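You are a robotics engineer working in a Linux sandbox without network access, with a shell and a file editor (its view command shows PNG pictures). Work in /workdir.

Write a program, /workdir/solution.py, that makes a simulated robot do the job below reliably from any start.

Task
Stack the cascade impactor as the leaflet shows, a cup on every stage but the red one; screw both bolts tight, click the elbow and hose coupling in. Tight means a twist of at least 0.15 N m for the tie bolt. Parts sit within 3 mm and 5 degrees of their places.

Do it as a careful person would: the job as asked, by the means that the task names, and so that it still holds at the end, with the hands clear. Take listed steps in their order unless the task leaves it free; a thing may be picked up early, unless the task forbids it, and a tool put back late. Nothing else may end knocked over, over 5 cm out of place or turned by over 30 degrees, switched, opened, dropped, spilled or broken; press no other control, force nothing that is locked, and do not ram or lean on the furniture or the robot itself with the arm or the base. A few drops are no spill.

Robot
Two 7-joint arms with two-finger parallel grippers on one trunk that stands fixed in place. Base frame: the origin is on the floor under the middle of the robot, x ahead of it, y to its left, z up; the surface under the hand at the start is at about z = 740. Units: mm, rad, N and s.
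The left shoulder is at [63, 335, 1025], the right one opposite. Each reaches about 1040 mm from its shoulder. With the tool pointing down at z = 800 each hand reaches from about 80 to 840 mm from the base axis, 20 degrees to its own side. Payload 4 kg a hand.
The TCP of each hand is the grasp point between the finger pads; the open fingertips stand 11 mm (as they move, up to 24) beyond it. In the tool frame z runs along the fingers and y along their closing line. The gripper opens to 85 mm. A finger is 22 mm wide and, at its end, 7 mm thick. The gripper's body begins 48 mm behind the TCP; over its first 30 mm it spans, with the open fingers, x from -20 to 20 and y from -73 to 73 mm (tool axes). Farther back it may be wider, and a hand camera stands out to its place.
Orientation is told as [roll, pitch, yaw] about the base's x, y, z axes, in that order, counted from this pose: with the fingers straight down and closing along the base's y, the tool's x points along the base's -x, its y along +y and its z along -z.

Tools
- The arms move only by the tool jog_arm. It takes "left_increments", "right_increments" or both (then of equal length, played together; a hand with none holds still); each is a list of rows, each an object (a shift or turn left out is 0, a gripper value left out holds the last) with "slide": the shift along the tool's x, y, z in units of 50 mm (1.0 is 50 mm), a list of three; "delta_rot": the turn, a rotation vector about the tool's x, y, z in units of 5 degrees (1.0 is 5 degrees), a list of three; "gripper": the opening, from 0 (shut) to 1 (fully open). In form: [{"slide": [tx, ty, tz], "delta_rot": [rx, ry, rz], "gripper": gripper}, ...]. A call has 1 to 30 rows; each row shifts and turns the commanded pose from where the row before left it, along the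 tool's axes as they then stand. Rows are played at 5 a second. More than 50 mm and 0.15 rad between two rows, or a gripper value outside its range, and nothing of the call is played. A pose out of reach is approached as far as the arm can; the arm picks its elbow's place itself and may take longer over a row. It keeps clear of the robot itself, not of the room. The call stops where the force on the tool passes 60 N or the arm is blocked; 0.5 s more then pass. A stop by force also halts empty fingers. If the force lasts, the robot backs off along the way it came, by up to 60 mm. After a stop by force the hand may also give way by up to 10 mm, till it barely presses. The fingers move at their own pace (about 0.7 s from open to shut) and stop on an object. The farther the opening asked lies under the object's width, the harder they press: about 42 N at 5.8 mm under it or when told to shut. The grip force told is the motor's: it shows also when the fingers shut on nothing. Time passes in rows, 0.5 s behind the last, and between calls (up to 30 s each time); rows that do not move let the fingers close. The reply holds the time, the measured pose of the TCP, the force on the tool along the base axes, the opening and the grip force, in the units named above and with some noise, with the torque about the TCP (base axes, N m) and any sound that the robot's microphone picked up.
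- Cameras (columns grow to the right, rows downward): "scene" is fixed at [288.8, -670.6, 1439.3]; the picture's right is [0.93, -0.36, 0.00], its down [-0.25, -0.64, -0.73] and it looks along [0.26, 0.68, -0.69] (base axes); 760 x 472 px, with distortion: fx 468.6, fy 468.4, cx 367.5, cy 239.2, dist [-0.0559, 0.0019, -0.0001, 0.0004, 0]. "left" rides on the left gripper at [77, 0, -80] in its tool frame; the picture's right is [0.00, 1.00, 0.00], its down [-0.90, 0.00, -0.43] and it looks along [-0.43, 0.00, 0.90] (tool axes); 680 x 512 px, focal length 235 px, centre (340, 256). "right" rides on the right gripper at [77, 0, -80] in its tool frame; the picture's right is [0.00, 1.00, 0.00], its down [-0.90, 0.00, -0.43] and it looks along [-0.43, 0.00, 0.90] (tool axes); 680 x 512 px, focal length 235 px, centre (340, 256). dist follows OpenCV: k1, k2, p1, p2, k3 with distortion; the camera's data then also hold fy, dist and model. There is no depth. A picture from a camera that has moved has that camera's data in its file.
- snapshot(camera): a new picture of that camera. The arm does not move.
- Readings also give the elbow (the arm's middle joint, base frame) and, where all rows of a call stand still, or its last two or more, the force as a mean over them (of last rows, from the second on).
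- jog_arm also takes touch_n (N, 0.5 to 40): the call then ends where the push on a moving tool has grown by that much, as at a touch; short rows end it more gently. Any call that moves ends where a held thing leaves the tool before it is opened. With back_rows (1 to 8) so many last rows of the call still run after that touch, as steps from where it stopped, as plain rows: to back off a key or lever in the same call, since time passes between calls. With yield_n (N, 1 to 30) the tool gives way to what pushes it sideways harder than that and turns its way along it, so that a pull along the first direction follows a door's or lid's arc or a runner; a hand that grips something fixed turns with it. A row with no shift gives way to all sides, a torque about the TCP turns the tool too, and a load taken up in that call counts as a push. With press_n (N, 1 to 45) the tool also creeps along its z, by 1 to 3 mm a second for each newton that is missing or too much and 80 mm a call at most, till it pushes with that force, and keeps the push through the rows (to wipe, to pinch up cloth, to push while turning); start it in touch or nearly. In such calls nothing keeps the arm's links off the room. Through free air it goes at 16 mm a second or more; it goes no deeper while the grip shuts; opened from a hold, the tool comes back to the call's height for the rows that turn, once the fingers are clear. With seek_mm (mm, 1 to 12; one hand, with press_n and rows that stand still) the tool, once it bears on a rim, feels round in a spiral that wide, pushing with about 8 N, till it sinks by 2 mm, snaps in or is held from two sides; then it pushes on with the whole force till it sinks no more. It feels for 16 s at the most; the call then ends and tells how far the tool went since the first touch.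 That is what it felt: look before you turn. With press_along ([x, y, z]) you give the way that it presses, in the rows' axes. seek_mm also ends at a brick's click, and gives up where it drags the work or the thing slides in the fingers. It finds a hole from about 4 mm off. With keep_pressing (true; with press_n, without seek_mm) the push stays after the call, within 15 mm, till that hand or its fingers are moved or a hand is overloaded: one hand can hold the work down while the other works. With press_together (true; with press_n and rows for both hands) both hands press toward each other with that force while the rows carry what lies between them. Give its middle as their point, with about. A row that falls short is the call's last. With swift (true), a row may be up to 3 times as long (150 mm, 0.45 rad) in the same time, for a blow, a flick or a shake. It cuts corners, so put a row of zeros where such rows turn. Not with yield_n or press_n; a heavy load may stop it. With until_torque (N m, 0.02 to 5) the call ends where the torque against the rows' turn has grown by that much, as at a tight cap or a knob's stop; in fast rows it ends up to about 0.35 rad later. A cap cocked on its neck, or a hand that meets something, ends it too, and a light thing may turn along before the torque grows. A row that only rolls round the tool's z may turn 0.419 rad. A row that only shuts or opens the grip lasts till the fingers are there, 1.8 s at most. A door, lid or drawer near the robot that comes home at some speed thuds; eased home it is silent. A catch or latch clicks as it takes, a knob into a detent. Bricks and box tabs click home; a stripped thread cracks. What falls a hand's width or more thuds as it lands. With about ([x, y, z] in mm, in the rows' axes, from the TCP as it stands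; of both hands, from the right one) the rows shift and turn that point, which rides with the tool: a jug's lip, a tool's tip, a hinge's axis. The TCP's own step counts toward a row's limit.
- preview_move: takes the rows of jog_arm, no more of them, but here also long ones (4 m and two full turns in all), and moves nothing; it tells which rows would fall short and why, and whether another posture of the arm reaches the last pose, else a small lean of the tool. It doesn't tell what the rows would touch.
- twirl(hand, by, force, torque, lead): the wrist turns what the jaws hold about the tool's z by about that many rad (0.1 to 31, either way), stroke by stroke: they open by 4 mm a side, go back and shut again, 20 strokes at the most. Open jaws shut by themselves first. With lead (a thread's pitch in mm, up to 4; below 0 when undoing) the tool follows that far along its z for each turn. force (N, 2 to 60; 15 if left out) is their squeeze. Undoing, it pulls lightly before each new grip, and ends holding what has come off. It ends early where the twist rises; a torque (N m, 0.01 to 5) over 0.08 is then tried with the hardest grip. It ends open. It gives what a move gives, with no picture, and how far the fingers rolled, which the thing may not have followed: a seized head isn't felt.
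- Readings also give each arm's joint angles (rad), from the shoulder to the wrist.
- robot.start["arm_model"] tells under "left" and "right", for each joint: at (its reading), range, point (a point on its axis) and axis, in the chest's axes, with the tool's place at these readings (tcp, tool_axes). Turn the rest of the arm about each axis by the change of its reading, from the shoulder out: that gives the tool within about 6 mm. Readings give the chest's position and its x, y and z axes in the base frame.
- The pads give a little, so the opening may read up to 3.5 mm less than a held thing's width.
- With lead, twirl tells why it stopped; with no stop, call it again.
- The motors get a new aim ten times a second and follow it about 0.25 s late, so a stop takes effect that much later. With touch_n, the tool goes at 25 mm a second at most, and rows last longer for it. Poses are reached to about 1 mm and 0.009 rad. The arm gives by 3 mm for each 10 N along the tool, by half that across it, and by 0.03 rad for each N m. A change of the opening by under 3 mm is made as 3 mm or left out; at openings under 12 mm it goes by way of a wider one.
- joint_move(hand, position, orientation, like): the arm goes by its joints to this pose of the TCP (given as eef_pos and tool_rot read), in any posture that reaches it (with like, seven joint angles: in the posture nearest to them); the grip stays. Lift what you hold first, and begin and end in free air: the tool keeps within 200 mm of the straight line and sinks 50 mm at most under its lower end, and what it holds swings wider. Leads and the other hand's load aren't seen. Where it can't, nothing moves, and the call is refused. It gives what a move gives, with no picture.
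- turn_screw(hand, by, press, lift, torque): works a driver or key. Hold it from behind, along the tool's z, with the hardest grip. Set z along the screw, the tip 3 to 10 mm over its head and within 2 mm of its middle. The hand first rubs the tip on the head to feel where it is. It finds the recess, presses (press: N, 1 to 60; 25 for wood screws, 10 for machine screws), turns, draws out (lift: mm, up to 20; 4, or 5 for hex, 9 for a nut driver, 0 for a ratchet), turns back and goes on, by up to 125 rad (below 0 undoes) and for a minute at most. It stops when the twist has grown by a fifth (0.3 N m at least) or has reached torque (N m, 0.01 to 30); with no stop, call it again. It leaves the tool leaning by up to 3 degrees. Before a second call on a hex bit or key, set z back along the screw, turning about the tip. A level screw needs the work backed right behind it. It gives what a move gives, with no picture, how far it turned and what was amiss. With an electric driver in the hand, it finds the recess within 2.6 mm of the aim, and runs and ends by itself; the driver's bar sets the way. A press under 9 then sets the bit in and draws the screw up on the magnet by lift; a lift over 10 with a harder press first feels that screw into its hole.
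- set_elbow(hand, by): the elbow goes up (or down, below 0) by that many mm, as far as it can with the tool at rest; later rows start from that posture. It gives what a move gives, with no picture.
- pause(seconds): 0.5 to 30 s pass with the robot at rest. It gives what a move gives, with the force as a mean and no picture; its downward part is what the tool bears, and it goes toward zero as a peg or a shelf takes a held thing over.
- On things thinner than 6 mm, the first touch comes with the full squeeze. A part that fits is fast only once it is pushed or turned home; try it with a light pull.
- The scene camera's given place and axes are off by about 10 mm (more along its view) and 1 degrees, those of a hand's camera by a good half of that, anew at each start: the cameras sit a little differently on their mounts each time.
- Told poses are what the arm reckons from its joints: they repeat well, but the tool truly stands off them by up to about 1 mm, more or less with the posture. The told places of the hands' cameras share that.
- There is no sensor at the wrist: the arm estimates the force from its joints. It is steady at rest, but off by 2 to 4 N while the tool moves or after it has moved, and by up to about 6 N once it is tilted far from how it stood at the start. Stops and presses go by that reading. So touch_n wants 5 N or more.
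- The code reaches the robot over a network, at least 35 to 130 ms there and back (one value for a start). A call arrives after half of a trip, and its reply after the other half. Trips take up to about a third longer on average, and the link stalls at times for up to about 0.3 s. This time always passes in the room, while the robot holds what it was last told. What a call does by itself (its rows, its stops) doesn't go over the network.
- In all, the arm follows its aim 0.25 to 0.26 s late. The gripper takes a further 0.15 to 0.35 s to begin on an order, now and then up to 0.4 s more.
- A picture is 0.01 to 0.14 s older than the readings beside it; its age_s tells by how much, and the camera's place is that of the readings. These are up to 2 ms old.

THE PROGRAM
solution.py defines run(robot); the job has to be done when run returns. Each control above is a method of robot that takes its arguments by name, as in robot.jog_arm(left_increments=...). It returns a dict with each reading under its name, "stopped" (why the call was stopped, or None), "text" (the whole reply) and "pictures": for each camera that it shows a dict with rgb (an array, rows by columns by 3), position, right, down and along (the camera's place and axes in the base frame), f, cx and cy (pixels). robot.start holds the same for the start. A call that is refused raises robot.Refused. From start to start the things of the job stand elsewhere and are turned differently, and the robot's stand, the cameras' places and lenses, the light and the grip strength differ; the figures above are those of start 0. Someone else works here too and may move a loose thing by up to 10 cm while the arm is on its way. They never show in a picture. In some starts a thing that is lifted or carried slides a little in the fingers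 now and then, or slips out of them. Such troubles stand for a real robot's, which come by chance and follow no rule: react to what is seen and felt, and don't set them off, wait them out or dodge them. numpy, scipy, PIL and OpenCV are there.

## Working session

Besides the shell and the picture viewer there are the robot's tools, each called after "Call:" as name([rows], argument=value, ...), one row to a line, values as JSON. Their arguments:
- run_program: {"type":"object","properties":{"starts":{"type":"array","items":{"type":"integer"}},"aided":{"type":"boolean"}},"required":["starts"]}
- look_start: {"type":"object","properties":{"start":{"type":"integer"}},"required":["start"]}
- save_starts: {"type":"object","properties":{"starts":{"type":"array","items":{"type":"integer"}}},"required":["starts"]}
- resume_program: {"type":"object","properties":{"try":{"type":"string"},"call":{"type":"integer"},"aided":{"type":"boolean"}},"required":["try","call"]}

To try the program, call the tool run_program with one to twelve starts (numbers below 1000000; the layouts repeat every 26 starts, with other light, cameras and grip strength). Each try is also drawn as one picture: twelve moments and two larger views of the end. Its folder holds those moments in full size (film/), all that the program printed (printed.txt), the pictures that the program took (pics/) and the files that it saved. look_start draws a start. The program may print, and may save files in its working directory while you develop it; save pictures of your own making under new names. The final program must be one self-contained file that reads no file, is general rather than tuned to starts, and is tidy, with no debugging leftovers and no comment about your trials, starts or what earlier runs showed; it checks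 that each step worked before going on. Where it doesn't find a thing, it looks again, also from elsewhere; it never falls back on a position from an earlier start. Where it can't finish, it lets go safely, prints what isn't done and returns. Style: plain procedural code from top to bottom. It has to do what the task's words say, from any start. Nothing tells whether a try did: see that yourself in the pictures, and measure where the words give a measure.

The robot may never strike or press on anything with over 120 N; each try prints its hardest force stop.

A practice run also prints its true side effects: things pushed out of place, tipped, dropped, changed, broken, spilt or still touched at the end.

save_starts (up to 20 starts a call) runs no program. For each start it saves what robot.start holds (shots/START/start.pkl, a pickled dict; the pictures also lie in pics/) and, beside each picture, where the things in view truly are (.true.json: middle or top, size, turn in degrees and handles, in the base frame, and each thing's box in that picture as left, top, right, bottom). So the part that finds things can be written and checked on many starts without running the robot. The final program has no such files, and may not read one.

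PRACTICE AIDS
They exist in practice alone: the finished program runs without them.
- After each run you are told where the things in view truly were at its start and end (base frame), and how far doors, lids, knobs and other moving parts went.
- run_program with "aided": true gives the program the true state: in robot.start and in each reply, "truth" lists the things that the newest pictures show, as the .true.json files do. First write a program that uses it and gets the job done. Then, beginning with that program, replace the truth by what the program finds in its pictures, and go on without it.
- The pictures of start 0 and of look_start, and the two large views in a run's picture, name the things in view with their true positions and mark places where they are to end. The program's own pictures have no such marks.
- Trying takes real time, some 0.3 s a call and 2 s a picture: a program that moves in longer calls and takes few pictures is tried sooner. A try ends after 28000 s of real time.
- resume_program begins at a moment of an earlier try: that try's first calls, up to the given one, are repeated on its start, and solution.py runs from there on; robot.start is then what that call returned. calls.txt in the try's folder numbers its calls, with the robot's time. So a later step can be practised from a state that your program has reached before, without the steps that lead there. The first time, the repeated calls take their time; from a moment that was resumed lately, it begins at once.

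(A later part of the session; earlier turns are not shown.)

```bash
cd /workdir; cat dev/p1.py
```

```text
"""Assemble the cascade impactor: stages and cups, inlet cone, tie bolts, elbow and hose coupling.

Lengths are in mm and places in the base frame. A pose is a pair (position, rotation matrix).
Parts are found by fitting their outlines to the edges in the pictures of the hand cameras.
"""
import cv2
import numpy as np
from scipy.optimize import least_squares, linear_sum_assignment
from scipy.spatial import cKDTree
from scipy.spatial.transform import Rotation

UP = np.array([0.0, 0.0, 1.0])
SIDE = {"left": 1, "right": -1}
WORK_AREA = np.array([[380.0, -640.0], [940.0, 640.0]])
LOOKOUTS = [(480, 300), (630, 300), (630, 90), (480, 90)]
OTHER_LOOKOUTS = [(560, 400), (690, 200), (560, 10), (430, 200)]
REST_JOINTS = [0.12, 0.05, 0.0, 1.82, 0.0, 1.26, -0.12]
HOVER = 24.0
RELEASE = 11.0

STAGES = ["black", "purple", "blue", "green", "yellow", "orange", "red"]
CUPS = [f"cup {number}" for number in range(1, 7)]
PUSH_FITS = ["elbow", "coupling"]
HUES = {"purple": 268, "blue": 220, "green": 145, "yellow": 50, "orange": 24, "red": 0}
STAGE_PITCH = 19.0
CUP_SEAT = 20.0
ELBOW_SEAT = 45.5
BOLT_SEAT, BOLT_HOME, THREAD_PITCH = 28.0, 22.0, 1.0
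COUPLING_SEAT = -11.0
BASE_SEAT = 30.0
POST_Y, POST_TOP = 46.0, 30.0
SOCKET = np.array([-37.0, -63.8, 28.0])
KNOB_TOP = 186.0
RACK_TOP = 45.0
RACK_PLACES = {"bolt 1": (0, 5), "bolt 2": (60, 5), "coupling": (115, 35), "elbow": (170, 33)}


def ear(sign):
    """The top outline of one slotted ear of the cone."""
    corners = [(27, 11.5), (59, 11.5), (59, 4), (42.5, 4), (42.5, -4), (59, -4), (59, -11.5), (27, -11.5)]
    return [(across, sign * out, 26) for out, across in corners]


def rectangle(x0, x1, y0, y1, z):
    return [(x0, y0, z), (x1, y0, z), (x1, y1, z), (x0, y1, z), (x0, y0, z)]


def arch(x):
    """The upper half of the elbow's blue mouth, x in front of its axis."""
    return [(x, 13.4 * np.cos(angle), 56 + 13.4 * np.sin(angle)) for angle in np.linspace(0.3, np.pi - 0.3, 7)]


# Each shape stands on its origin. rings: (x, y, radius, z); lines: chains of points;
# rods: solid cylinders (x, y, radius, bottom, top); bores: (radius, floor) on the axis.
SHAPES = {
    "stage": dict(rings=[(0, 0, 28, 18.3), (0, 0, 20.1, 25), (0, 0, 22.9, 24.2), (0, 0, 28, 0.6), (0, 0, 19.4, 19.6)],
                  rods=[(0, 0, 28, 0.6, 18.3), (0, 0, 22.9, 18.3, 24.6)], bores=[(19.9, 19.4)]),
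    "filled stage": dict(rings=[(0, 0, 28, 18.3), (0, 0, 22.9, 24.2), (0, 0, 28, 0.6)],
                         rods=[(0, 0, 28, 0.6, 18.3), (0, 0, 22.9, 18.3, 24.6)], humps=[(0, 0, 19, 24, 32.5)]),
    "cup": dict(rings=[(0, 0, 19, 13), (0, 0, 17.4, 13), (0, 0, 18.8, 0.6), (0, 0, 17.3, 2)],
                rods=[(0, 0, 19, 0.6, 13)], bores=[(17.4, 1.8)]),
    "cone": dict(rings=[(0, 0, 14, 58), (0, 0, 9.2, 58), (0, 0, 28, 26), (0, 0, 28, 0.6)], lines=[ear(1), ear(-1)],
                 rods=[(0, 0, 28, 0.6, 26), (0, 0, 14, 45, 58)], humps=[(0, 0, 21, 26, 35), (0, 0, 14, 35, 45)]),
    "base": dict(rings=[(0, 0, 22.3, 35.5), (0, 0, 28, BASE_SEAT)]
                 + [(0, s * POST_Y, r, POST_TOP) for s in (1, -1) for r in (10, 6.2)]
                 + [(*SOCKET[:2], r, SOCKET[2]) for r in (9, 4.3)],
                 lines=[rectangle(-52, 52, -80, 80, 13)],
                 rods=[(0, 0, 28, 13, BASE_SEAT)],
                 humps=[(0, 0, 22.8, 30, 35.3), (0, POST_Y, 10, 13, POST_TOP), (0, -POST_Y, 10, 13, POST_TOP)]),
    "bolt": dict(rings=[(0, 0, 12, KNOB_TOP), (0, 0, 12, KNOB_TOP - 12), (0, 0, 3, 0.3)],
                 rods=[(0, 0, 3, 0, KNOB_TOP - 16), (0, 0, 12, KNOB_TOP - 12, KNOB_TOP)]),
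    "knob": dict(rings=[(0, 0, 12, KNOB_TOP), (0, 0, 12, KNOB_TOP - 12)], rods=[(0, 0, 12, KNOB_TOP - 12, KNOB_TOP)]),
    "coupling": dict(rings=[(0, 0, 8.7, 24.4), (0, 0, 3.6, 39.1), (0, 0, 8.7, 10), (0, 0, 3.2, 0.6)],
                     rods=[(0, 0, 8.7, 10, 24.4), (0, 0, 4.5, 24.4, 37.4), (0, 0, 3.8, 0, 10)]),
    "sunk coupling": dict(rings=[(0, 0, 8.7, 24.4), (0, 0, 3.6, 39.1), (0, 0, 8.7, 10)],
                          rods=[(0, 0, 8.7, 10, 24.4), (0, 0, 4.5, 24.4, 37.4)]),
    "socket": dict(rings=[(0, 0, 9, 0), (0, 0, 4.3, 0), (0, 0, 9, -15)], rods=[(0, 0, 9, -15, 0)]),
    "elbow": dict(rings=[(0, 0, 16, 16), (0, 0, 16, 12)],
                  lines=[rectangle(-13.7, 13.7, -13.7, 13.7, 69.8), arch(27), arch(42)]
                  + [[(x0, s * r, 56), (x1, s * r, 56)] for s in (1, -1) for x0, x1, r in ((15, 27, 11), (27, 42, 13.4))],
                  humps=[(0, 0, 14.5, 42, 69), (0, 0, 11, 16, 42), (0, 0, 16, 12, 16), (28, 0, 11, 45, 62)]),
    "rack": dict(lines=[rectangle(-25, 195, -35, 35, RACK_TOP)]),
}

# Bulk to keep clear of, as upright prisms: (x, y, half length, half width, rounding, bottom, top).
BODIES = {
    "stage": [(0, 0, 0, 0, 28, 0, 25)],
    "cup": [(0, 0, 0, 0, 19, 0, 13)],
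    "cone": [(0, 0, 0, 0, 28, 0, 28), (0, 0, 0, 0, 21, 28, 37), (0, 0, 0, 0, 14, 37, 58), (0, 0, 11.5, 59, 0, 17, 26)],
    "socket": [(0, 0, 0, 0, 9, -15, 0)],
    "base": [(0, 0, 52, 80, 0, 0, 13), (0, 0, 0, 0, 28, 13, 35),
             (0, POST_Y, 0, 0, 10, 13, POST_TOP), (0, -POST_Y, 0, 0, 10, 13, POST_TOP)],
    "bolt": [(0, 0, 0, 0, 3, 0, KNOB_TOP - 16), (0, 0, 0, 0, 12, KNOB_TOP - 16, KNOB_TOP)],
    "coupling": [(0, 0, 0, 0, 8.3, 0, 40)],
    "elbow": [(0, 0, 0, 0, 17, 0, 70), (28, 0, 14, 14, 0, 40, 72)],
    "rack": [(85, 0, 110, 35, 0, 0, RACK_TOP)],
}

# How each kind is held. width: between the pads; opening: on the way in; low: the fingers' lowest corner
# above the part's origin; lift: what frees it; rise: to look at it; entry: how deep it goes into its place; looks: in how many
# turns about its axis it looks alike; turns and tilts: the hand's choices, in degrees.
GRIPS = {
    "stage": dict(width=56, opening=76, low=4, lift=30, rise=55, entry=6, looks=24, turns=[0], tilts=range(0, 41, 5)),
    "cup": dict(width=38, opening=58, low=5.2, lift=30, rise=55, entry=5.5, looks=24, turns=[0], tilts=range(0, 41, 5)),
    "cone": dict(width=28, opening=50, low=45, lift=30, rise=55, entry=6, looks=2, turns=range(0, 180, 10), tilts=range(0, 41, 5)),
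    "bolt": dict(width=24, opening=44, low=176, lift=52, rise=30, entry=2, looks=24, turns=[0], tilts=range(0, 31, 5)),
    "elbow": dict(width=28, opening=50, low=47, lift=28, rise=45, entry=12.5, looks=1, turns=[180], tilts=range(0, 36, 5)),
    "coupling": dict(width=9, opening=30, low=26, lift=25, rise=45, entry=11, looks=24, turns=[0], tilts=range(-25, -14, 5)),
}

# Headings, from the base's own, in which the camera sees past the stack to a post or the socket.
CLEAR_VIEW = {"bolt": 0.0, "coupling": -np.pi / 2}

arms = {hand: dict(mount=np.zeros(6), held=None) for hand in SIDE}
world = dict(table=740.0)
parts = {}
stack = []


def spin(vector):
    return Rotation.from_rotvec(vector).as_matrix()


def unit(vectors):
    return vectors / np.maximum(np.linalg.norm(vectors, axis=-1, keepdims=True), 1e-9)


def fingertip(gap):
    """How far the fingertips stand beyond the TCP at this opening."""
    return np.sqrt(57.5 ** 2 - (gap / 2 - 5.5) ** 2) - 33


# ---------------------------------------------------------------- pictures

def find_edges(rgb):
    """Edge points to a fraction of a pixel, with their normals and a weight from 0 to 1."""
    smooth = cv2.GaussianBlur(rgb.astype(np.float32), (0, 0), 0.7)
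    gx, gy = cv2.Scharr(smooth, -1, 1, 0), cv2.Scharr(smooth, -1, 0, 1)
    xx, xy, yy = (gx * gx).sum(2), (gx * gy).sum(2), (gy * gy).sum(2)
    angle = 0.5 * np.arctan2(2 * xy, xx - yy)
    strength = np.sqrt(xx + yy + np.hypot(xx - yy, 2 * xy))
    strength /= max(np.percentile(strength, 40), 30)
    nu, nv = np.cos(angle), np.sin(angle)
    v, u = np.indices(strength.shape, dtype=np.float32)
    ahead = cv2.remap(strength, u + nu, v + nv, cv2.INTER_CUBIC)
    behind = cv2.remap(strength, u - nu, v - nv, cv2.INTER_CUBIC)
    peak = (strength > np.maximum(ahead, behind)) & (strength > 2.5)
    ahead, behind, strength = ahead[peak], behind[peak], strength[peak]
    normals = np.c_[nu[peak], nv[peak]].astype(float)
    shift = 0.5 * (behind - ahead) / (behind + ahead - 2 * strength)
    return np.c_[u[peak], v[peak]] + shift[:, None] * normals, normals, strength ** 2 / (strength ** 2 + 16)


def edge_keys(pixels, normals):
    """Search keys that lie close together for edges of like place and direction."""
    nu, nv = normals[..., 0], normals[..., 1]
    return np.concatenate([pixels, 3 * np.stack([nu * nu - nv * nv, 2 * nu * nv], -1)], -1)


def place_camera(view, mount):
    """The view with its camera moved by a mount correction (shift and turn in the tool's axes)."""
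    tool = view["tool"][1]
    return dict(view, eye=view["told_eye"] + tool @ mount[:3], axes=spin(tool @ mount[3:]) @ view["told_axes"])


def project(view, points):
    local = (points - view["eye"]) @ view["axes"]
    return view["centre"] + view["f"] * local[..., :2] / np.maximum(local[..., 2:], 1)


def onto_plane(view, pixels, height):
    rays = np.c_[(pixels - view["centre"]) / view["f"], np.ones(len(pixels))] @ view["axes"].T
    return view["eye"] + rays * ((height - view["eye"][2]) / np.minimum(rays[:, 2:], -1e-3))


def open_area(view):
    """A mask of the pixels that the hand itself does not cover."""
    mask = np.ones(view["rgb"].shape[:2], np.uint8)
    half, tip = view["gap"] / 2, fingertip(view["gap"])
    blocks = [(11, half, half + 7, tip - 38, tip), (11, half + 6, half + 17, tip - 45, tip - 15),
              (17, half + 3, half + 32, tip - 60, tip - 38), (19, 22, 75, -60, tip - 55), (19, 0, 75, -60, -48)]
    for x, y0, y1, z0, z1 in blocks:
        for sign in (1, -1):
            corners = np.array([(a, sign * b, c) for a in (x, -x) for b in (y0, y1) for c in (z0, z1)])
            pixels = project(view, view["tool"][0] + corners @ view["tool"][1].T)
            cv2.fillConvexPoly(mask, cv2.convexHull(np.round(pixels).astype(np.int32)), 0)
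    mask[:3] = mask[-3:] = mask[:, :3] = mask[:, -3:] = 0
    return mask


def make_view(picture, tool, gap, mount):
    left, _, right = np.linalg.svd(np.array([picture["right"], picture["down"], picture["along"]], float).T)
    rgb = np.asarray(picture["rgb"])
    pixels, normals, weights = find_edges(rgb)
    view = dict(rgb=rgb, f=picture["f"], centre=np.array([picture["cx"], picture["cy"]]) - 0.5,
                told_eye=np.array(picture["position"], float), told_axes=left @ right, tool=tool, gap=gap,
                pixels=pixels, normals=normals, weights=weights, tree=cKDTree(edge_keys(pixels, normals)))
    view = place_camera(view, mount)
    return dict(view, open=open_area(view))


def sample(image, pixels):
    u, v = np.round(pixels).astype(int).T
    return image[np.clip(v, 0, image.shape[0] - 1), np.clip(u, 0, image.shape[1] - 1)]


def slanting(view):
    """Whether the camera looks so flatly that it cannot well tell farther from lower."""
    return view["axes"][2, 2] > -0.8


# ---------------------------------------------------------------- outlines

def circle(radius, height, count=24):
    angles = np.linspace(0, 2 * np.pi, count, endpoint=False)
    return np.c_[radius * np.cos(angles), radius * np.sin(angles), np.full(count, height)]


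def outline(shape, eye, spacing=2.0):
    """Points and directions of the edges that show from eye, all in the shape's own axes."""
    points, tangents = [], []
    for x, y, radius, z in shape.get("rings", []):
        ring = circle(radius, 0, int(2 * np.pi * radius / spacing) + 6)
        points.append(ring + (x, y, z))
        tangents.append(np.cross(UP, ring) / radius)
    chains = list(shape.get("lines", []))
    for x, y, radius, bottom, top in shape.get("rods", []):
        away = eye[:2] - (x, y)
        if np.linalg.norm(away) > 1.2 * radius:
            for sign in (1, -1):
                angle = np.arctan2(away[1], away[0]) + sign * np.arccos(radius / np.linalg.norm(away))
                chains.append([(x + radius * np.cos(angle), y + radius * np.sin(angle), z) for z in (bottom, top)])
    for chain in chains:
        for start, end in zip(np.array(chain[:-1], float), np.array(chain[1:], float)):
            seen_length = np.linalg.norm(np.cross(end - start, unit(eye - (start + end) / 2)))
            count = int(seen_length / spacing) + 1
            along = (np.arange(count)[:, None] + 0.5) / count
            points.append(start + along * (end - start))
            tangents.append(np.tile(unit(end - start), (len(along), 1)))
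    points, tangents = np.concatenate(points), np.concatenate(tangents)
    probes = points[:, None] + unit(eye - points)[:, None] * np.geomspace(0.8, 200, 28)[:, None]
    solid = np.zeros(probes.shape[:2], bool)
    for x, y, radius, bottom, top in shape.get("rods", []) + shape.get("humps", []):
        solid |= (np.hypot(probes[..., 0] - x, probes[..., 1] - y) < radius - 0.15) \
            & (probes[..., 2] > bottom) & (probes[..., 2] < top)
    for radius, floor in shape.get("bores", []):
        solid &= (np.hypot(probes[..., 0], probes[..., 1]) > radius + 0.15) | (probes[..., 2] < floor)
    seen = ~solid.any(1)
    return points[seen], tangents[seen]


def shown_outline(view, shape, pose):
    """The outline in the base frame, less what the hand covers, and the share of it that is left."""
    position, rotation = pose
    points, tangents = outline(shape, (view["eye"] - position) @ rotation)
    points, tangents = position + points @ rotation.T, tangents @ rotation.T
    shown = sample(view["open"], project(view, points)).astype(bool) | shape.get("uncovered", False)
    return points[shown], tangents[shown], shown.mean()


def match_edges(view, points, tangents, slack):
    """For outline points: how far off the nearest like edge lies (px), the match's weight, and the normal."""
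    pixels = project(view, points)
    along = unit(project(view, points + 0.1 * tangents) - pixels)
    normals = np.stack([along[..., 1], -along[..., 0]], -1)
    distance, index = view["tree"].query(edge_keys(pixels, normals), distance_upper_bound=2.0 + 2 * slack)
    index = np.minimum(index, len(view["pixels"]) - 1)
    offset = ((view["pixels"][index] - pixels) * normals).sum(-1)
    rest = np.minimum(distance, 50) ** 2 - offset ** 2
    weight = view["weights"][index] * np.exp(-0.5 * (offset / slack) ** 2 - np.maximum(rest, 0) / 6)
    return offset, weight * np.isfinite(distance), normals


def best_shift(views, shape, pose, shifts):
    """The one of these shifts under which the outline meets the most edges."""
    score = np.zeros(len(shifts))
    for view in views:
        points, tangents, _ = shown_outline(view, shape, pose)
        every = len(points) // 90 + 1
        if len(points):
            score += match_edges(view, points[::every] + shifts[:, None], tangents[::every], 1.0)[1].sum(1) * every
    return pose[0] + shifts[score.argmax()], pose[1]


def grid(step, x, y, z=0):
    axes = [np.arange(-int(reach / step), int(reach / step) + 1) * step for reach in (x, y, z)]
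    return np.stack(np.meshgrid(*axes), -1).reshape(-1, 3).astype(float)


def support(view, shape, pose):
    """The share of the outline that lies on edges, or None where too little of it is in view."""
    points, tangents, share = shown_outline(view, shape, pose)
    return match_edges(view, points, tangents, 0.7)[1].mean() if share > 0.55 else None


def evidence(view, shape, pose):
    """Counts the outline's points for the pose where they lie on edges and against it where they do not."""
    return match_edges(view, *shown_outline(view, shape, pose)[:2], 0.7)[1] - 0.25


def turned(pose, turn, pivot):
    return pivot + spin(turn) @ (pose[0] - pivot), spin(turn) @ pose[1]


def fit(views, shape, pose, freedom, frame=np.eye(3), pivot=(0, 0, 0)):
    """Draw the pose onto the edges.

    freedom: its likely error, as three shifts and three turns in frame's axes about a pivot in the shape.
    """
    position, rotation = pose
    scale = np.kron(np.eye(2), frame) * np.asarray(freedom, float)
    moved = np.zeros(6)
    for slack in (1.5, 1.0, 0.6):
        outlines = [shown_outline(view, shape, (position, rotation))[:2] for view in views]
        outlines = [((points - position) @ rotation, tangents @ rotation) for points, tangents in outlines]
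        for _ in range(4):
            matrix, vector = np.eye(6), -moved
            for view, (points, tangents) in zip(views, outlines):
                arm = points @ rotation.T
                offset, weight, normals = match_edges(view, position + arm, tangents @ rotation.T, slack)
                local = (position + arm - view["eye"]) @ view["axes"]
                depth = np.maximum(local[:, 2:], 1)
                pull = np.c_[normals, -(normals * local[:, :2]).sum(1) / depth[:, 0]] @ view["axes"].T * view["f"] / depth
                rows = np.c_[pull, np.cross(arm - rotation @ pivot, pull)] @ scale
                matrix = matrix + rows.T @ (rows * weight[:, None])
                vector = vector + rows.T @ (offset * weight)
            step = np.linalg.solve(matrix, vector)
            moved += step
            position, rotation = turned((position, rotation), scale[3:] @ step, position + rotation @ pivot)
            position = position + scale[:3] @ step
    return position, rotation


def edges_on_plane(views, height):
    """All edges laid onto a level plane: their places, their directions and the length each stands for."""
    spots, steps, weights = [], [], []
    for view in views:
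        keep = sample(view["open"], view["pixels"]).astype(bool)
        pixels, normals = view["pixels"][keep], view["normals"][keep]
        spots.append(onto_plane(view, pixels, height))
        steps.append(onto_plane(view, pixels + normals[:, ::-1] * (1, -1), height) - spots[-1])
        weights.append(view["weights"][keep] * np.minimum(np.linalg.norm(steps[-1], axis=1), 2.5))
    return np.concatenate(spots), unit(np.concatenate(steps)), np.concatenate(weights)


def tally(spots, weights, area):
    """The weights summed in cells of 2 mm."""
    size = ((area[1] - area[0]) / 2).astype(int) + 1
    cells = np.round((spots[:, :2] - area[0]) / 2).astype(int)
    inside = ((cells >= 0) & (cells < size)).all(1)
    sums = np.bincount(cells[inside] @ (size[1], 1), weights[inside], size.prod())
    return sums.reshape(size).astype(np.float32)


def ring_peaks(views, shape, level, count, area=WORK_AREA):
    """Places on a level where the edges vote for the middle of the shape's first two rings."""
    votes = 0
    for _, _, radius, z in shape["rings"][:2]:
        spots, directions, weights = edges_on_plane(views, level + z)
        votes = votes + sum(tally(spots + sign * radius * np.cross(UP, directions), weights, area) for sign in (1, -1))
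    votes = cv2.GaussianBlur(votes, (0, 0), 1.0) - cv2.GaussianBlur(votes, (0, 0), 4.0)
    cells = np.argwhere((votes == cv2.dilate(votes, np.ones((7, 7)))) & (votes > 0))
    cells = cells[np.argsort(-votes[tuple(cells.T)])[:count]]
    return [np.r_[area[0] + 2 * cell, level] for cell in cells]


# ---------------------------------------------------------------- camera mounts

SLIDE = (5, 5, 0, 0, 0, 0)


def finger_shape(gap):
    """The edges of the two finger pads that face the camera, in the tool's axes."""
    tip, lines = fingertip(gap), []
    for sign in (1, -1):
        pad, inner, outer = (sign * (gap / 2 + out) for out in (0.1, 1.55, 6.7))
        lines.append([(11, y, tip - back) for y, back in ((inner, 3.3), (outer, 3.3), (outer, 37.3), (inner, 37.3), (inner, 3.3))])
        lines += [[(9, pad, tip - 0.4), (-9, pad, tip - 0.4)], [(-11, pad, tip - 5), (-11, pad, tip - 37)]]
    return dict(lines=lines, uncovered=True)


def calibrate(hand, views):
    """Find how the camera sits on the hand, from its fingers and from round parts seen in several views.

    Returns the corrected views and the height of the table.
    """
    mount, table = np.zeros(6), world["table"]
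    tool = views[0]["tool"]
    shifts = grid(1.5, 13, 13, 13) @ tool[1].T
    score = np.zeros(len(shifts))
    for view in views:
        points, tangents, _ = shown_outline(view, finger_shape(view["gap"]), view["tool"])
        score += match_edges(view, points[::4] - shifts[:, None], tangents[::4], 1.5)[1].sum(1)
    mount[:3] = shifts[score.argmax()] @ tool[1]
    for _ in range(2):
        views = [place_camera(view, mount) for view in views]
        views = [dict(view, open=open_area(view)) for view in views]
        fingers, marks, sightings = [], [], []
        for number, view in enumerate(views):
            shape = finger_shape(view["gap"])
            pose = fit([view], shape, view["tool"], (3, 3, 3, 0, 0, 0))
            points, tangents, _ = shown_outline(view, shape, pose)
            offset, weight, normals = match_edges(view, points, tangents, 0.6)
            fingers.append((points - pose[0] + view["tool"][0], project(view, points) + offset[:, None] * normals,
                            normals * 0.25 * np.sqrt(weight)[:, None]))
            taken = []
            for kind, height in (("stage", 20), ("cup", 11)):
                for spot in ring_peaks([view], SHAPES[kind], table, 9):
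                    pose = fit([view], SHAPES[kind], (spot, np.eye(3)), SLIDE)
                    if (support(view, SHAPES[kind], pose) or 0) < 0.42 or any(np.linalg.norm(pose[0] - t) < 35 for t in taken):
                        continue
                    taken.append(pose[0])
                    same = [i for i, mark in enumerate(marks) if np.linalg.norm(mark - (*pose[0][:2], height)) < 8]
                    if not same:
                        marks.append(np.r_[pose[0][:2], height])
                    sightings.append((number, same[0] if same else len(marks) - 1, *project(view, pose[0] + height * UP)))
        marks, sightings = np.reshape(marks, (-1, 3)), np.reshape(sightings, (-1, 4))

        def misfit(guess):
            places = np.c_[guess[7:].reshape(-1, 2), marks[:, 2] + guess[6]]
            rest = [guess[:3] / 50, guess[3:6] / 0.08, [(guess[6] - world["table"]) / 30]]
            for number, (view, (points, pixels, normals)) in enumerate(zip(views, fingers)):
                view = place_camera(view, guess[:6])
                seen = sightings[sightings[:, 0] == number]
                rest.append((project(view, places[seen[:, 1].astype(int)]) - seen[:, 2:]).ravel())
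                rest.append(((project(view, points) - pixels) * normals).sum(1))
            return np.concatenate(rest)

        guess = np.r_[mount, table, marks[:, :2].ravel()]
        for scale in (2.0, 0.3):
            guess = least_squares(misfit, guess, loss="cauchy", f_scale=scale, x_scale="jac").x
        mount, table = guess[:6], guess[6]
    arms[hand]["mount"] = mount
    views = [place_camera(view, mount) for view in views]
    return [dict(view, open=open_area(view)) for view in views], table


# ---------------------------------------------------------------- finding the parts

def yawed(angle):
    return spin(angle * UP)


def yaw_of(rotation):
    return np.arctan2(rotation[1, 0], rotation[0, 0])


def rate(views, shape, pose):
    """The support of a pose in the views that show it best."""
    supports = sorted((s for s in (support(view, shape, pose) for view in views) if s is not None), reverse=True)
    return np.mean(supports[:max(2, (len(supports) + 1) // 2)]) if supports else 0.0


def best_yaw(views, shape, position, angles):
    return position, yawed(max(angles, key=lambda angle: rate(views, shape, (position, yawed(angle)))))


def candidates(views, kind, level, count, area=WORK_AREA):
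    """Fitted poses of a shape standing on a level, each with its rating, the best first."""
    shape, found = SHAPES[kind], []
    for spot in ring_peaks(views, shape, level, count, area):
        pose = (spot, np.eye(3))
        near = [view for view in views if sample(view["open"], project(view, (spot + shape["rings"][0][3] * UP)[None]))[0]]
        near = sorted(near, key=lambda view: np.linalg.norm(view["eye"] - spot))[:4]
        if "lines" in shape:
            pose = best_yaw(near[:2], shape, spot, np.radians(np.arange(0, 360 if kind == "base" else 180, 4)))
        pose = fit(near, shape, pose, (5, 5, 0, 0, 0, 0.1 if "lines" in shape else 0))
        found.append((rate(near, shape, pose), pose))
    found.sort(key=lambda item: -item[0])
    return [(rating, pose) for rank, (rating, pose) in enumerate(found)
            if all(np.linalg.norm(pose[0] - better[0]) > 30 for _, better in found[:rank])]


def rack_pose(rack, name):
    """Where a part stands in the rack."""
    along, height = RACK_PLACES[name]
    return rack[0] + rack[1] @ (along, 0, height), rack[1] @ yawed(-np.pi / 2)


def find_rack(views):
    """The rack's pose, from the two long edges of its top and from the parts that stand in it."""
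    spots, directions, weights = edges_on_plane(views, world["table"] + RACK_TOP)
    inside = ((spots[:, :2] > WORK_AREA[0]) & (spots[:, :2] < WORK_AREA[1])).all(1)
    middle, area = np.r_[WORK_AREA.mean(0), world["table"]], np.array([[-700.0, -700.0], [700.0, 700.0]])
    spots, directions, weights = spots[inside] - middle, directions[inside], weights[inside]
    peaks = []
    for angle in np.radians(np.arange(0, 180, 1.5)):
        axes = yawed(angle)
        lengthwise, crosswise = np.abs(directions @ axes[:, 1]) < 0.12, np.abs(directions @ axes[:, 0]) < 0.12
        sides = cv2.boxFilter(tally(spots[lengthwise] @ axes, weights[lengthwise], area), -1, (2, 110), normalize=False)
        ends = cv2.boxFilter(tally(spots[crosswise] @ axes, weights[crosswise], area), -1, (35, 3), normalize=False)
        votes = np.minimum(np.roll(sides, 17, 1), np.roll(sides, -18, 1)) + (np.roll(ends, 55, 0) + np.roll(ends, -55, 0)) / 2
        cell = np.array(np.unravel_index(votes.argmax(), votes.shape))
        peaks.append((votes.max(), middle + axes @ np.r_[area[0] + 2 * cell, 0], angle))
    found = []
    for _, centre, angle in sorted(peaks, key=lambda peak: -peak[0])[:8]:
        for axes in (yawed(angle), yawed(angle + np.pi)):
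            rack = fit(views, SHAPES["rack"], (centre - 85 * axes[:, 0], axes), (5, 5, 0, 0, 0, 0.05))
            ratings = [rate(views, SHAPES[kind_of(name)], rack_pose(rack, name)) for name in RACK_PLACES
                       if name not in stack]
            found.append((rate(views, SHAPES["rack"], rack) + np.mean(ratings), rack))
    return max(found, key=lambda item: item[0])


def kind_of(name):
    return "stage" if name in STAGES else name.split()[0]


def colour_misfit(views, position, name):
    """How unlike the named stage the most vivid pixels at this place are, in degrees of hue. Glare is left out."""
    points = position + np.concatenate([circle(28, 12), circle(25.5, 19), circle(21.5, 25), circle(12, 20)])
    colours = []
    for view in views:
        pixels = project(view, points)
        colours.append(sample(view["rgb"], pixels)[sample(view["open"], pixels).astype(bool)])
    colours = np.concatenate(colours).astype(np.float32)
    colours = colours[colours.max(1) <= max(245, np.percentile(colours.max(1), 25))]
    chroma = np.ptp(colours, axis=1)
    vividness = np.median(chroma)
    if name == "black":
        return max(vividness - 18, 0) * 1.5
    hue = cv2.cvtColor(colours[chroma >= vividness].mean(0)[None, None], cv2.COLOR_RGB2HSV)[0, 0, 0]
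    return abs((hue - HUES[name] + 180) % 360 - 180) + max(40 - vividness, 0) * 1.5
```

```bash
cd /workdir; cat dev/p2.py
```

```text
# ---------------------------------------------------------------- planning
# A stance of a hand is (x, y, z, heading, tilt): its camera is on the side of heading, and its fingers tilt that way.

def attitude(heading, tilt):
    angles = np.stack(np.broadcast_arrays(heading, -np.asarray(tilt)), -1)
    return Rotation.from_euler("ZY", angles).as_matrix() @ np.diag([1.0, -1.0, -1.0])


def pose_of(stance):
    return np.array(stance[:3], float), attitude(stance[3], stance[4])


def stance_of(pose):
    position, rotation = pose
    return np.r_[position, np.arctan2(rotation[0, 1], -rotation[1, 1]), np.arctan2(rotation[2, 0], -rotation[2, 2])]


def raised(stances, height):
    return stances + np.array([0, 0, height, 0, 0])


def wrapped(angle):
    return (angle + np.pi) % (2 * np.pi) - np.pi


def compose(outer, inner):
    return outer[0] + outer[1] @ inner[0], outer[1] @ inner[1]


def relative(outer, pose):
    return (pose[0] - outer[0]) @ outer[1], outer[1].T @ pose[1]


def hand_spheres(gap):
    """The hand's bulk as spheres (x, y, z, radius) in the tool's axes."""
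    half, tip = gap / 2, fingertip(gap)
    finger = [(x, half + 3.5, tip - back, 5.5) for x in (6, -6) for back in (5, 18, 32)]
    finger += [(0, half + 10, tip - 25, 11), (0, half + 12, -22, 17), (0, 0.6 * half + 30, -48, 19),
               (0, 0.4 * half + 37, -72, 19), (0, 20, -55, 20), (60, 22, -145, 26)]
    body = [(0, 0, z, 39) for z in range(-88, -251, -27)]
    body += [(80, 0, -80, 20), (80, 0, -98, 20), (55, 0, -100, 20), (-38, 0, -92, 18), (-38, 0, -115, 18)]
    return np.array(finger + [(x, -y, z, radius) for x, y, z, radius in finger] + body, float)


def load_spheres(name, load):
    """Points on a held part, as spheres without radius in the tool's axes."""
    ring = circle(1, 0, 8).round(6)
    points = np.concatenate([(x, y, z) + rounding * ring + np.sign(ring) * (half_x, half_y, 0)
                             for x, y, half_x, half_y, rounding, bottom, top in BODIES[kind_of(name)]
                             for z in np.linspace(bottom, top, int((top - bottom) / 30) + 2)])
    return np.c_[load[0] + points @ load[1].T, np.zeros(len(points))]


def obstacles(without=()):
    """The prisms of all known parts in the base frame, each with its yaw."""
    prisms = [(*(position + rotation @ (x, y, 0))[:2], *size, position[2] + bottom, position[2] + top, yaw_of(rotation))
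              for name, (position, rotation) in parts.items() if name not in without
              for x, y, *size, bottom, top in BODIES[kind_of(name)]]
    return np.reshape(prisms, (-1, 8))


def unknown_ground():
    """Prisms for whatever may stand beyond the area that the parts lie in."""
    (_, right), (far, left) = world.get("bounds", WORK_AREA)
    return np.array([(x, y, 500, 500, 0, 0, 2000, 0) for x, y in ((far + 600, 0), (far, left + 590), (far, right - 590))])


def distances(points, prisms):
    x, y, half_x, half_y, rounding, bottom, top, yaw = prisms.T
    dx, dy, z = points[..., :1] - x, points[..., 1:2] - y, points[..., 2:3]
    along, across = np.abs(np.cos(yaw) * dx + np.sin(yaw) * dy), np.abs(np.cos(yaw) * dy - np.sin(yaw) * dx)
    level = np.hypot(np.maximum(along - half_x, 0), np.maximum(across - half_y, 0)) - rounding
    upright = np.maximum(bottom - z, z - top)
    return np.hypot(np.maximum(level, 0), np.maximum(upright, 0)) + np.minimum(np.maximum(level, upright), 0)


def crowding(stances, spheres, prisms):
    """A cost for each stance that grows as the spheres near the prisms; a collision costs 100 or more."""
    centres = stances[:, None, :3] + spheres[:, :3] @ attitude(stances[:, 3], stances[:, 4]).transpose(0, 2, 1)
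    clearance = (distances(centres, prisms) - spheres[:, 3:]).min(1)
    return (10 * np.exp(-np.maximum(clearance, 0) / 6) + 50 * np.maximum(2 - clearance, 0)).sum(1)


def shoulder_to_wrist(hand, stances):
    fingers = attitude(stances[:, 3], stances[:, 4])[:, :, 2]
    return stances[:, :3] - 309.5 * fingers - (60, 335 * SIDE[hand], 1025), fingers


def strain(hand, stances):
    """A cost for each stance that grows as the arm nears its full stretch, a straight wrist or the end of its roll."""
    reach, fingers = shoulder_to_wrist(hand, stances)
    length, bearing = np.linalg.norm(reach, axis=1), np.arctan2(reach[:, 1], reach[:, 0])
    forearm = np.arccos(np.clip((length ** 2 + 314 ** 2 - 421 ** 2) / (628 * length), -1, 1)) - np.arcsin(reach[:, 2] / length)
    bend = np.arctan2(-fingers[:, 2], fingers[:, 0] * np.cos(bearing) + fingers[:, 1] * np.sin(bearing)) - forearm
    roll = np.abs(stances[:, 3] - bearing)
    return (np.maximum(length - 685, 0) / 12) ** 2 + 20 * np.maximum(length - 724, 0) \
        + 20 * np.maximum(0.5 - bend, 0) + 600 * np.maximum(0.28 - bend, 0) + 500 * np.maximum(roll - 2.3, 0)


def effort(hand, stances):
    """The strain, and a liking for an upright hand that points away from its shoulder and keeps off the other arm."""
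    bearing = np.arctan2(stances[:, 1] - 335 * SIDE[hand], stances[:, 0] - 60)
    crossing = np.maximum(-SIDE[hand] * stances[:, 1] - 60, 0) * np.maximum(700 - stances[:, 0], 0)
    return strain(hand, stances) + 0.7 * (stances[:, 3] - bearing) ** 2 + 4 * stances[:, 4] ** 2 + (crossing / 6000) ** 2


def planned_load(kind, tilt, turn):
    """The pose of an upright part in the tool's axes when it is held with this tilt and turn."""
    grip, rotation = GRIPS[kind], attitude(0, tilt)
    corner = np.array([-11 * np.cos(tilt) * (1 - abs(tilt)) * np.copysign(1, tilt), 0, grip["low"]])
    tcp = corner + rotation @ (11 * np.copysign(1, tilt), 0, -fingertip(grip["width"]))
    return relative((tcp, rotation), (np.zeros(3), yawed(turn)))


def holding_stances(kind, load, pose):
    """The stances that hold a load upright at a pose, one for each turn in which the part looks the same."""
    tilt = np.arctan2(load[1][0, 2], -load[1][2, 2])
    looks = GRIPS[kind]["looks"]
    headings = wrapped(yaw_of(pose[1]) - yaw_of(attitude(0, tilt) @ load[1]) + 2 * np.pi * np.arange(looks) / looks)
    return np.c_[pose[0] - attitude(headings, tilt) @ load[0], headings, np.full(looks, tilt)]


def standoff(kind, stances):
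    """From where the hand looks at both the part it holds and the place for it."""
    stances = raised(stances, HOVER)
    if kind == "bolt":
        stances[:, :3] -= 70 * parts["base"][1][:, 0]
    elif kind != "coupling":
        stances[:, :2] -= 65 * np.c_[np.cos(stances[:, 3]), np.sin(stances[:, 3])]
    return stances


def best_pick(hand, name, load):
    kind, prisms = kind_of(name), np.r_[obstacles([name]), unknown_ground()]
    grip = GRIPS[kind]
    stances, spheres = holding_stances(kind, load, parts[name]), hand_spheres(grip["opening"])
    costs = effort(hand, stances) + strain(hand, raised(stances, max(grip["rise"], grip["lift"]))) \
        + np.max([crowding(raised(stances, share * grip["rise"]), spheres, prisms) for share in (0, 0.5, 1)], axis=0)
    return costs.min(), stances[costs.argmin()]


def best_put(hand, name, load, goal):
    kind = kind_of(name)
    grip, prisms = GRIPS[kind], obstacles([name] + stack[-2:] * (kind in ("stage", "cup")))
    stances, spheres = holding_stances(kind, load, goal), hand_spheres(grip["width"] + RELEASE)
    others = [standoff(kind, stances), raised(stances, grip["rise"])]
    if kind == "bolt":
        others.append(stances + np.r_[0.7 * (goal[0] - parts["base"][0])[:2], HOVER, 0, 0])
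    costs = effort(hand, stances) + np.max([strain(hand, each) for each in others], axis=0) \
        + np.max([crowding(each, spheres, prisms) for each in (stances, *others)], axis=0)
    if kind in CLEAR_VIEW:
        costs += 40 * np.maximum(np.abs(wrapped(stances[:, 3] - yaw_of(goal[1]) - CLEAR_VIEW[kind])) - 0.4, 0) ** 2
    if kind == "bolt":
        costs += 60 * np.maximum(stances[:, 4] - 0.2, 0)
    return costs.min(), stances[costs.argmin()]


def plan_grip(name, goal):
    """The cheapest way to bring a part to its goal: (cost, hand, load, stance to pick it in)."""
    kind, choices = kind_of(name), []
    for hand in SIDE:
        for tilt in np.radians(GRIPS[kind]["tilts"]):
            for turn in np.radians(GRIPS[kind]["turns"]):
                load = planned_load(kind, tilt, turn)
                cost, stance = best_pick(hand, name, load)
                if cost < min((choice[0] for choice in choices), default=np.inf):
                    choices.append((cost + best_put(hand, name, load, goal)[0], hand, load, stance))
    return min(choices, key=lambda choice: choice[0])


def between(corners, spacing=20):
    """Stances all along a way."""
    counts = [int(np.linalg.norm((end - start) * (1, 1, 1, 100, 200)) / spacing) + 1 for start, end in zip(corners, corners[1:])]
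    return np.concatenate([np.linspace(start, end, count + 1)[1:] for start, end, count in zip(corners, corners[1:], counts)])


def candidate_ways(start, goal, floor):
    """Ways between two stances that go across no lower than floor: straight, or by a point aside or near the goal."""
    ways = [[start, goal]] if np.linalg.norm(goal[:2] - start[:2]) < 40 or min(start[2], goal[2]) > floor else []
    for height in floor + np.r_[0, 15, 30:270:30]:
        first, last = (np.r_[stance[:2], max(stance[2], height), stance[3:]] for stance in (start, goal))
        ways.append([start, first, last, goal])
        stops = [(first + last) / 2 + np.r_[aside, 0, 0] for aside in np.r_[circle(90, 0, 8), circle(180, 0, 8)]]
        if last[2] > first[2] + 10:
            stops += [last + np.r_[aside, 0, 0] for aside in np.r_[np.zeros((1, 3)), circle(60, 0, 8), circle(130, 0, 8)]]
        for stop in stops:
            stop[:3] = *np.clip(stop[:2], *world.get("bounds", WORK_AREA)), first[2]
            ways.append([start, first, stop, last, goal])
    return ways


def hazard(stances, load, prisms):
    """A cost for each stance of what a slip would do there: how far the load falls, and whether onto something."""
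    fall = stances[:, 2] + (attitude(0, stances[:, 4])[:, 2] @ load[:, :3].T).min(1) - world["table"]
    landed = stances - np.outer(fall, (0, 0, 1, 0, 0))
    return fall / 60 + np.minimum(crowding(landed, load, prisms) / 100, 1)


def plan_way(hand, goal, opening):
    """The corners of a short and clear way from where the hand is to a stance. A held part is carried low."""
    arm, start = arms[hand], stance_of(arms[hand]["aim"])
    load = load_spheres(arm["held"], arm["load"]) if arm["held"] else np.zeros((0, 4))
    spheres = np.r_[hand_spheres(max(opening, arm["gap"])), load]
    other = arms["left" if hand == "right" else "right"]["pose"][0]
    prisms = np.r_[obstacles([arm["held"]]), [(*other[:2], 0, 0, 90, other[2] - 30, 2000, 0)]]
    lowest = min((spheres[:, :3] @ attitude(0, stance[4])[2] - spheres[:, 3]).min() for stance in (start, goal))
    floor = max(world["table"] + (33 if arm["held"] else 65) - lowest, min(start[2], goal[2]) - 0.01)
    ways, best = candidate_ways(start, goal, floor), (np.inf, None)
    lengths = [np.linalg.norm(np.diff(way, axis=0)[:, :3], axis=1).sum() for way in ways]
    for index in np.argsort(lengths, kind="stable"):
        stances = between(ways[index])
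        cost = lengths[index] / 50 + strain(hand, stances).max()
        if cost < best[0] and arm["held"]:
            cost += hazard(stances, load, prisms).mean() * lengths[index] / 20
        if cost < best[0]:
            cost += crowding(stances, spheres, prisms).sum()
        if cost < best[0]:
            best = (cost, ways[index][1:])
    if best[0] > 120: print("    way cost", round(best[0]), np.round(best[1], 2).tolist())  # DBG
    return best[1]


# ---------------------------------------------------------------- moving

def read(reply):
    """Keep the readings of a reply."""
    for hand, arm in arms.items():
        rotation = Rotation.from_euler("xyz", reply[hand + "_tool_rot"]).as_matrix() @ np.diag([-1.0, 1.0, -1.0])
        arm.update(pose=(np.array(reply[hand + "_eef_pos"], float), rotation), gap=reply[hand + "_finger_gap"],
                   force=np.array(reply[hand + "_wrist_force"], float), roll=reply[hand + "_joint angles"][6])
    world["reply"] = reply  # DBG
    return reply


def jog(robot, hand, rows, **options):
    """Play rows. Raises RuntimeError where a held part is lost or the arm is stopped unasked."""
    arm = arms[hand]
    for first in range(0, len(rows), 30):
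        reply = read(robot.jog_arm(**{hand + "_increments": rows[first:first + 30]}, **options))
        if reply["stopped"]:
            break
    name = arm["held"]
    if name and (arm["gap"] < GRIPS[kind_of(name)]["width"] - 4 or "left the tool" in (reply["stopped"] or "")):
        print("    lost at", (compose(arm["pose"], arm["load"])[0] - parts[name][0]).round(), arm["gap"])  # DBG
        arm.update(held=None, aim=arm["pose"])
        raise RuntimeError(f"{name} slipped out of the fingers")
    if reply["stopped"] and not options:
        arm["aim"] = arm["pose"]
        raise RuntimeError(f"the {hand} arm was stopped: {reply['stopped']}")
    return reply


def still(count):
    return [dict(slide=[0, 0, 0])] * count


def move(robot, hand, poses, step=35, opening=None, settle=3, **options):
    """Go through these poses in straight lines, step mm a row, and let the arm settle.

    Rows count from the commanded pose, which is not told: "aim" follows it and is drawn gently toward the readings.
    """
    arm, rows, origin = arms[hand], [], arms[hand]["aim"][0]
    for position, rotation in poses:
        start, axes = arm["aim"]
        turn = Rotation.from_matrix(axes.T @ rotation).as_rotvec()
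        count = int(np.ceil(max(np.linalg.norm(position - start) / step, np.linalg.norm(turn) / 0.12) - 0.01))
        for row in range(count):
            slide = (position - start) / count @ axes @ spin(turn * row / count)
            rows.append(dict(slide=(slide / 50).tolist(), delta_rot=(np.degrees(turn) / count / 5).tolist()))
        if count:
            arm["aim"] = (position, rotation)
            rows += still(1)
    rows += still(settle)
    if opening is not None:
        rows[0] = dict(rows[0], gripper=opening / 85)
    reply = jog(robot, hand, rows, **options)
    if reply["stopped"]:
        line = unit(arm["aim"][0] - origin)
        arm["aim"] = (origin + line * (line @ (arm["pose"][0] - origin)), arm["aim"][1])
    miss, twist = arm["pose"][0] - arm["aim"][0], Rotation.from_matrix(arm["pose"][1] @ arm["aim"][1].T).as_rotvec()
    if step < 25: print("      err", miss.round(1), (twist * 1000).round(), "touch" * bool(reply["stopped"]))  # DBG
    if settle and (np.linalg.norm(miss) > 6 or np.linalg.norm(twist) > 0.04):
        print("    resync", hand, miss.round(1), twist.round(3))  # DBG
        arm["aim"] = arm["pose"]
    elif settle > 2 and "touch_n" not in options:
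        arm["aim"] = (arm["aim"][0] + 0.25 * miss, spin(0.2 * twist) @ arm["aim"][1])
    return reply


def rise(robot, hand, height, **options):
    position, rotation = arms[hand]["aim"]
    move(robot, hand, [(position + height * UP, rotation)], **options)


def lower(robot, hand, stance, entry, beyond):
    """Sink into a stance, by feel over the last entry mm. Returns how far above it the hand ended."""
    move(robot, hand, [pose_of(raised(stance, entry + 4))], step=8)
    move(robot, hand, [pose_of(raised(stance, -beyond))], step=2.5, settle=2, touch_n=7)
    print("    end", (arms[hand]["pose"][0] - stance[:3]).round(1), arms[hand]["force"])  # DBG
    return arms[hand]["pose"][0][2] - stance[2]


def travel(robot, hand, stance, opening=None):
    """Go to a stance by a clear way, with the other hand out of it."""
    for other in SIDE:
        if other != hand:
            park(robot, other)
    arms[hand]["parked"] = False
    for _ in range(2):
        way = plan_way(hand, stance, opening or 0)
        move(robot, hand, [pose_of(corner) for corner in way], opening=opening)
        if np.linalg.norm(arms[hand]["pose"][0] - stance[:3]) < 6:
            return
    raise RuntimeError(f"the {hand} hand does not get to {stance[:3].round()}")


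def rest_stance(hand):
    return np.array([380, 290 * SIDE[hand], 1040, 0, 0.0])


def park(robot, hand):
    """Bring a hand to rest, and its arm into the elbow-up posture that the plans count on."""
    arm, rest = arms[hand], rest_stance(hand)
    if not arm["parked"]:
        move(robot, hand, [pose_of(corner) for corner in plan_way(hand, rest, 0)], step=45, settle=0)
        try:
            read(robot.joint_move(hand=hand, position=rest[:3].tolist(), orientation=[0, 0, np.pi], like=REST_JOINTS))
            print("    parked", hand, np.round(world["reply"][hand + "_joint angles"], 2), (arm["pose"][0] - rest[:3]).round(1))  # DBG
        except robot.Refused:
            print("    joint move refused")  # DBG
            read(robot.set_elbow(hand=hand, by=200))
        arm["parked"] = True


def centre_wrist(robot, hand):
    """Roll the wrist to the middle of its range, where the camera points away from the shoulder."""
    position, rotation = arms[hand]["aim"]
    roll = -SIDE[hand] * arms[hand]["roll"]
    count = int(abs(roll) / 0.4) + 1
    jog(robot, hand, [dict(delta_rot=[0, 0, np.degrees(roll) / count / 5])] * count + still(2))
    arms[hand]["aim"] = (position, rotation @ spin(roll * UP))


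def unfold(robot, hand):
    """Draw a hand back from wherever it starts."""
    arms[hand].update(aim=arms[hand]["pose"], parked=False)
    move(robot, hand, [(rest_stance(hand)[:3], arms[hand]["aim"][1])], opening=85)
    centre_wrist(robot, hand)
    park(robot, hand)


def set_fingers(robot, hand, opening):
    jog(robot, hand, [dict(gripper=max(opening, 0) / 85)])


def press(robot, hand, force, rows, **options):
    """Push straight down with a force. Returns whether something was heard to snap in."""
    down = (-UP @ arms[hand]["aim"][1]).tolist()
    reply = jog(robot, hand, still(rows), press_n=force, press_along=down, **options)
    arms[hand]["aim"] = arms[hand]["pose"]
    return "heard: snap" in reply["text"]


def look(robot, hand):
    arm = arms[hand]
    reply = robot.snapshot(camera=hand)
    world["truth"] = reply.get("truth", [])  # DBG
    return make_view(reply["pictures"][hand], arm["pose"], arm["gap"], arm["mount"])
```

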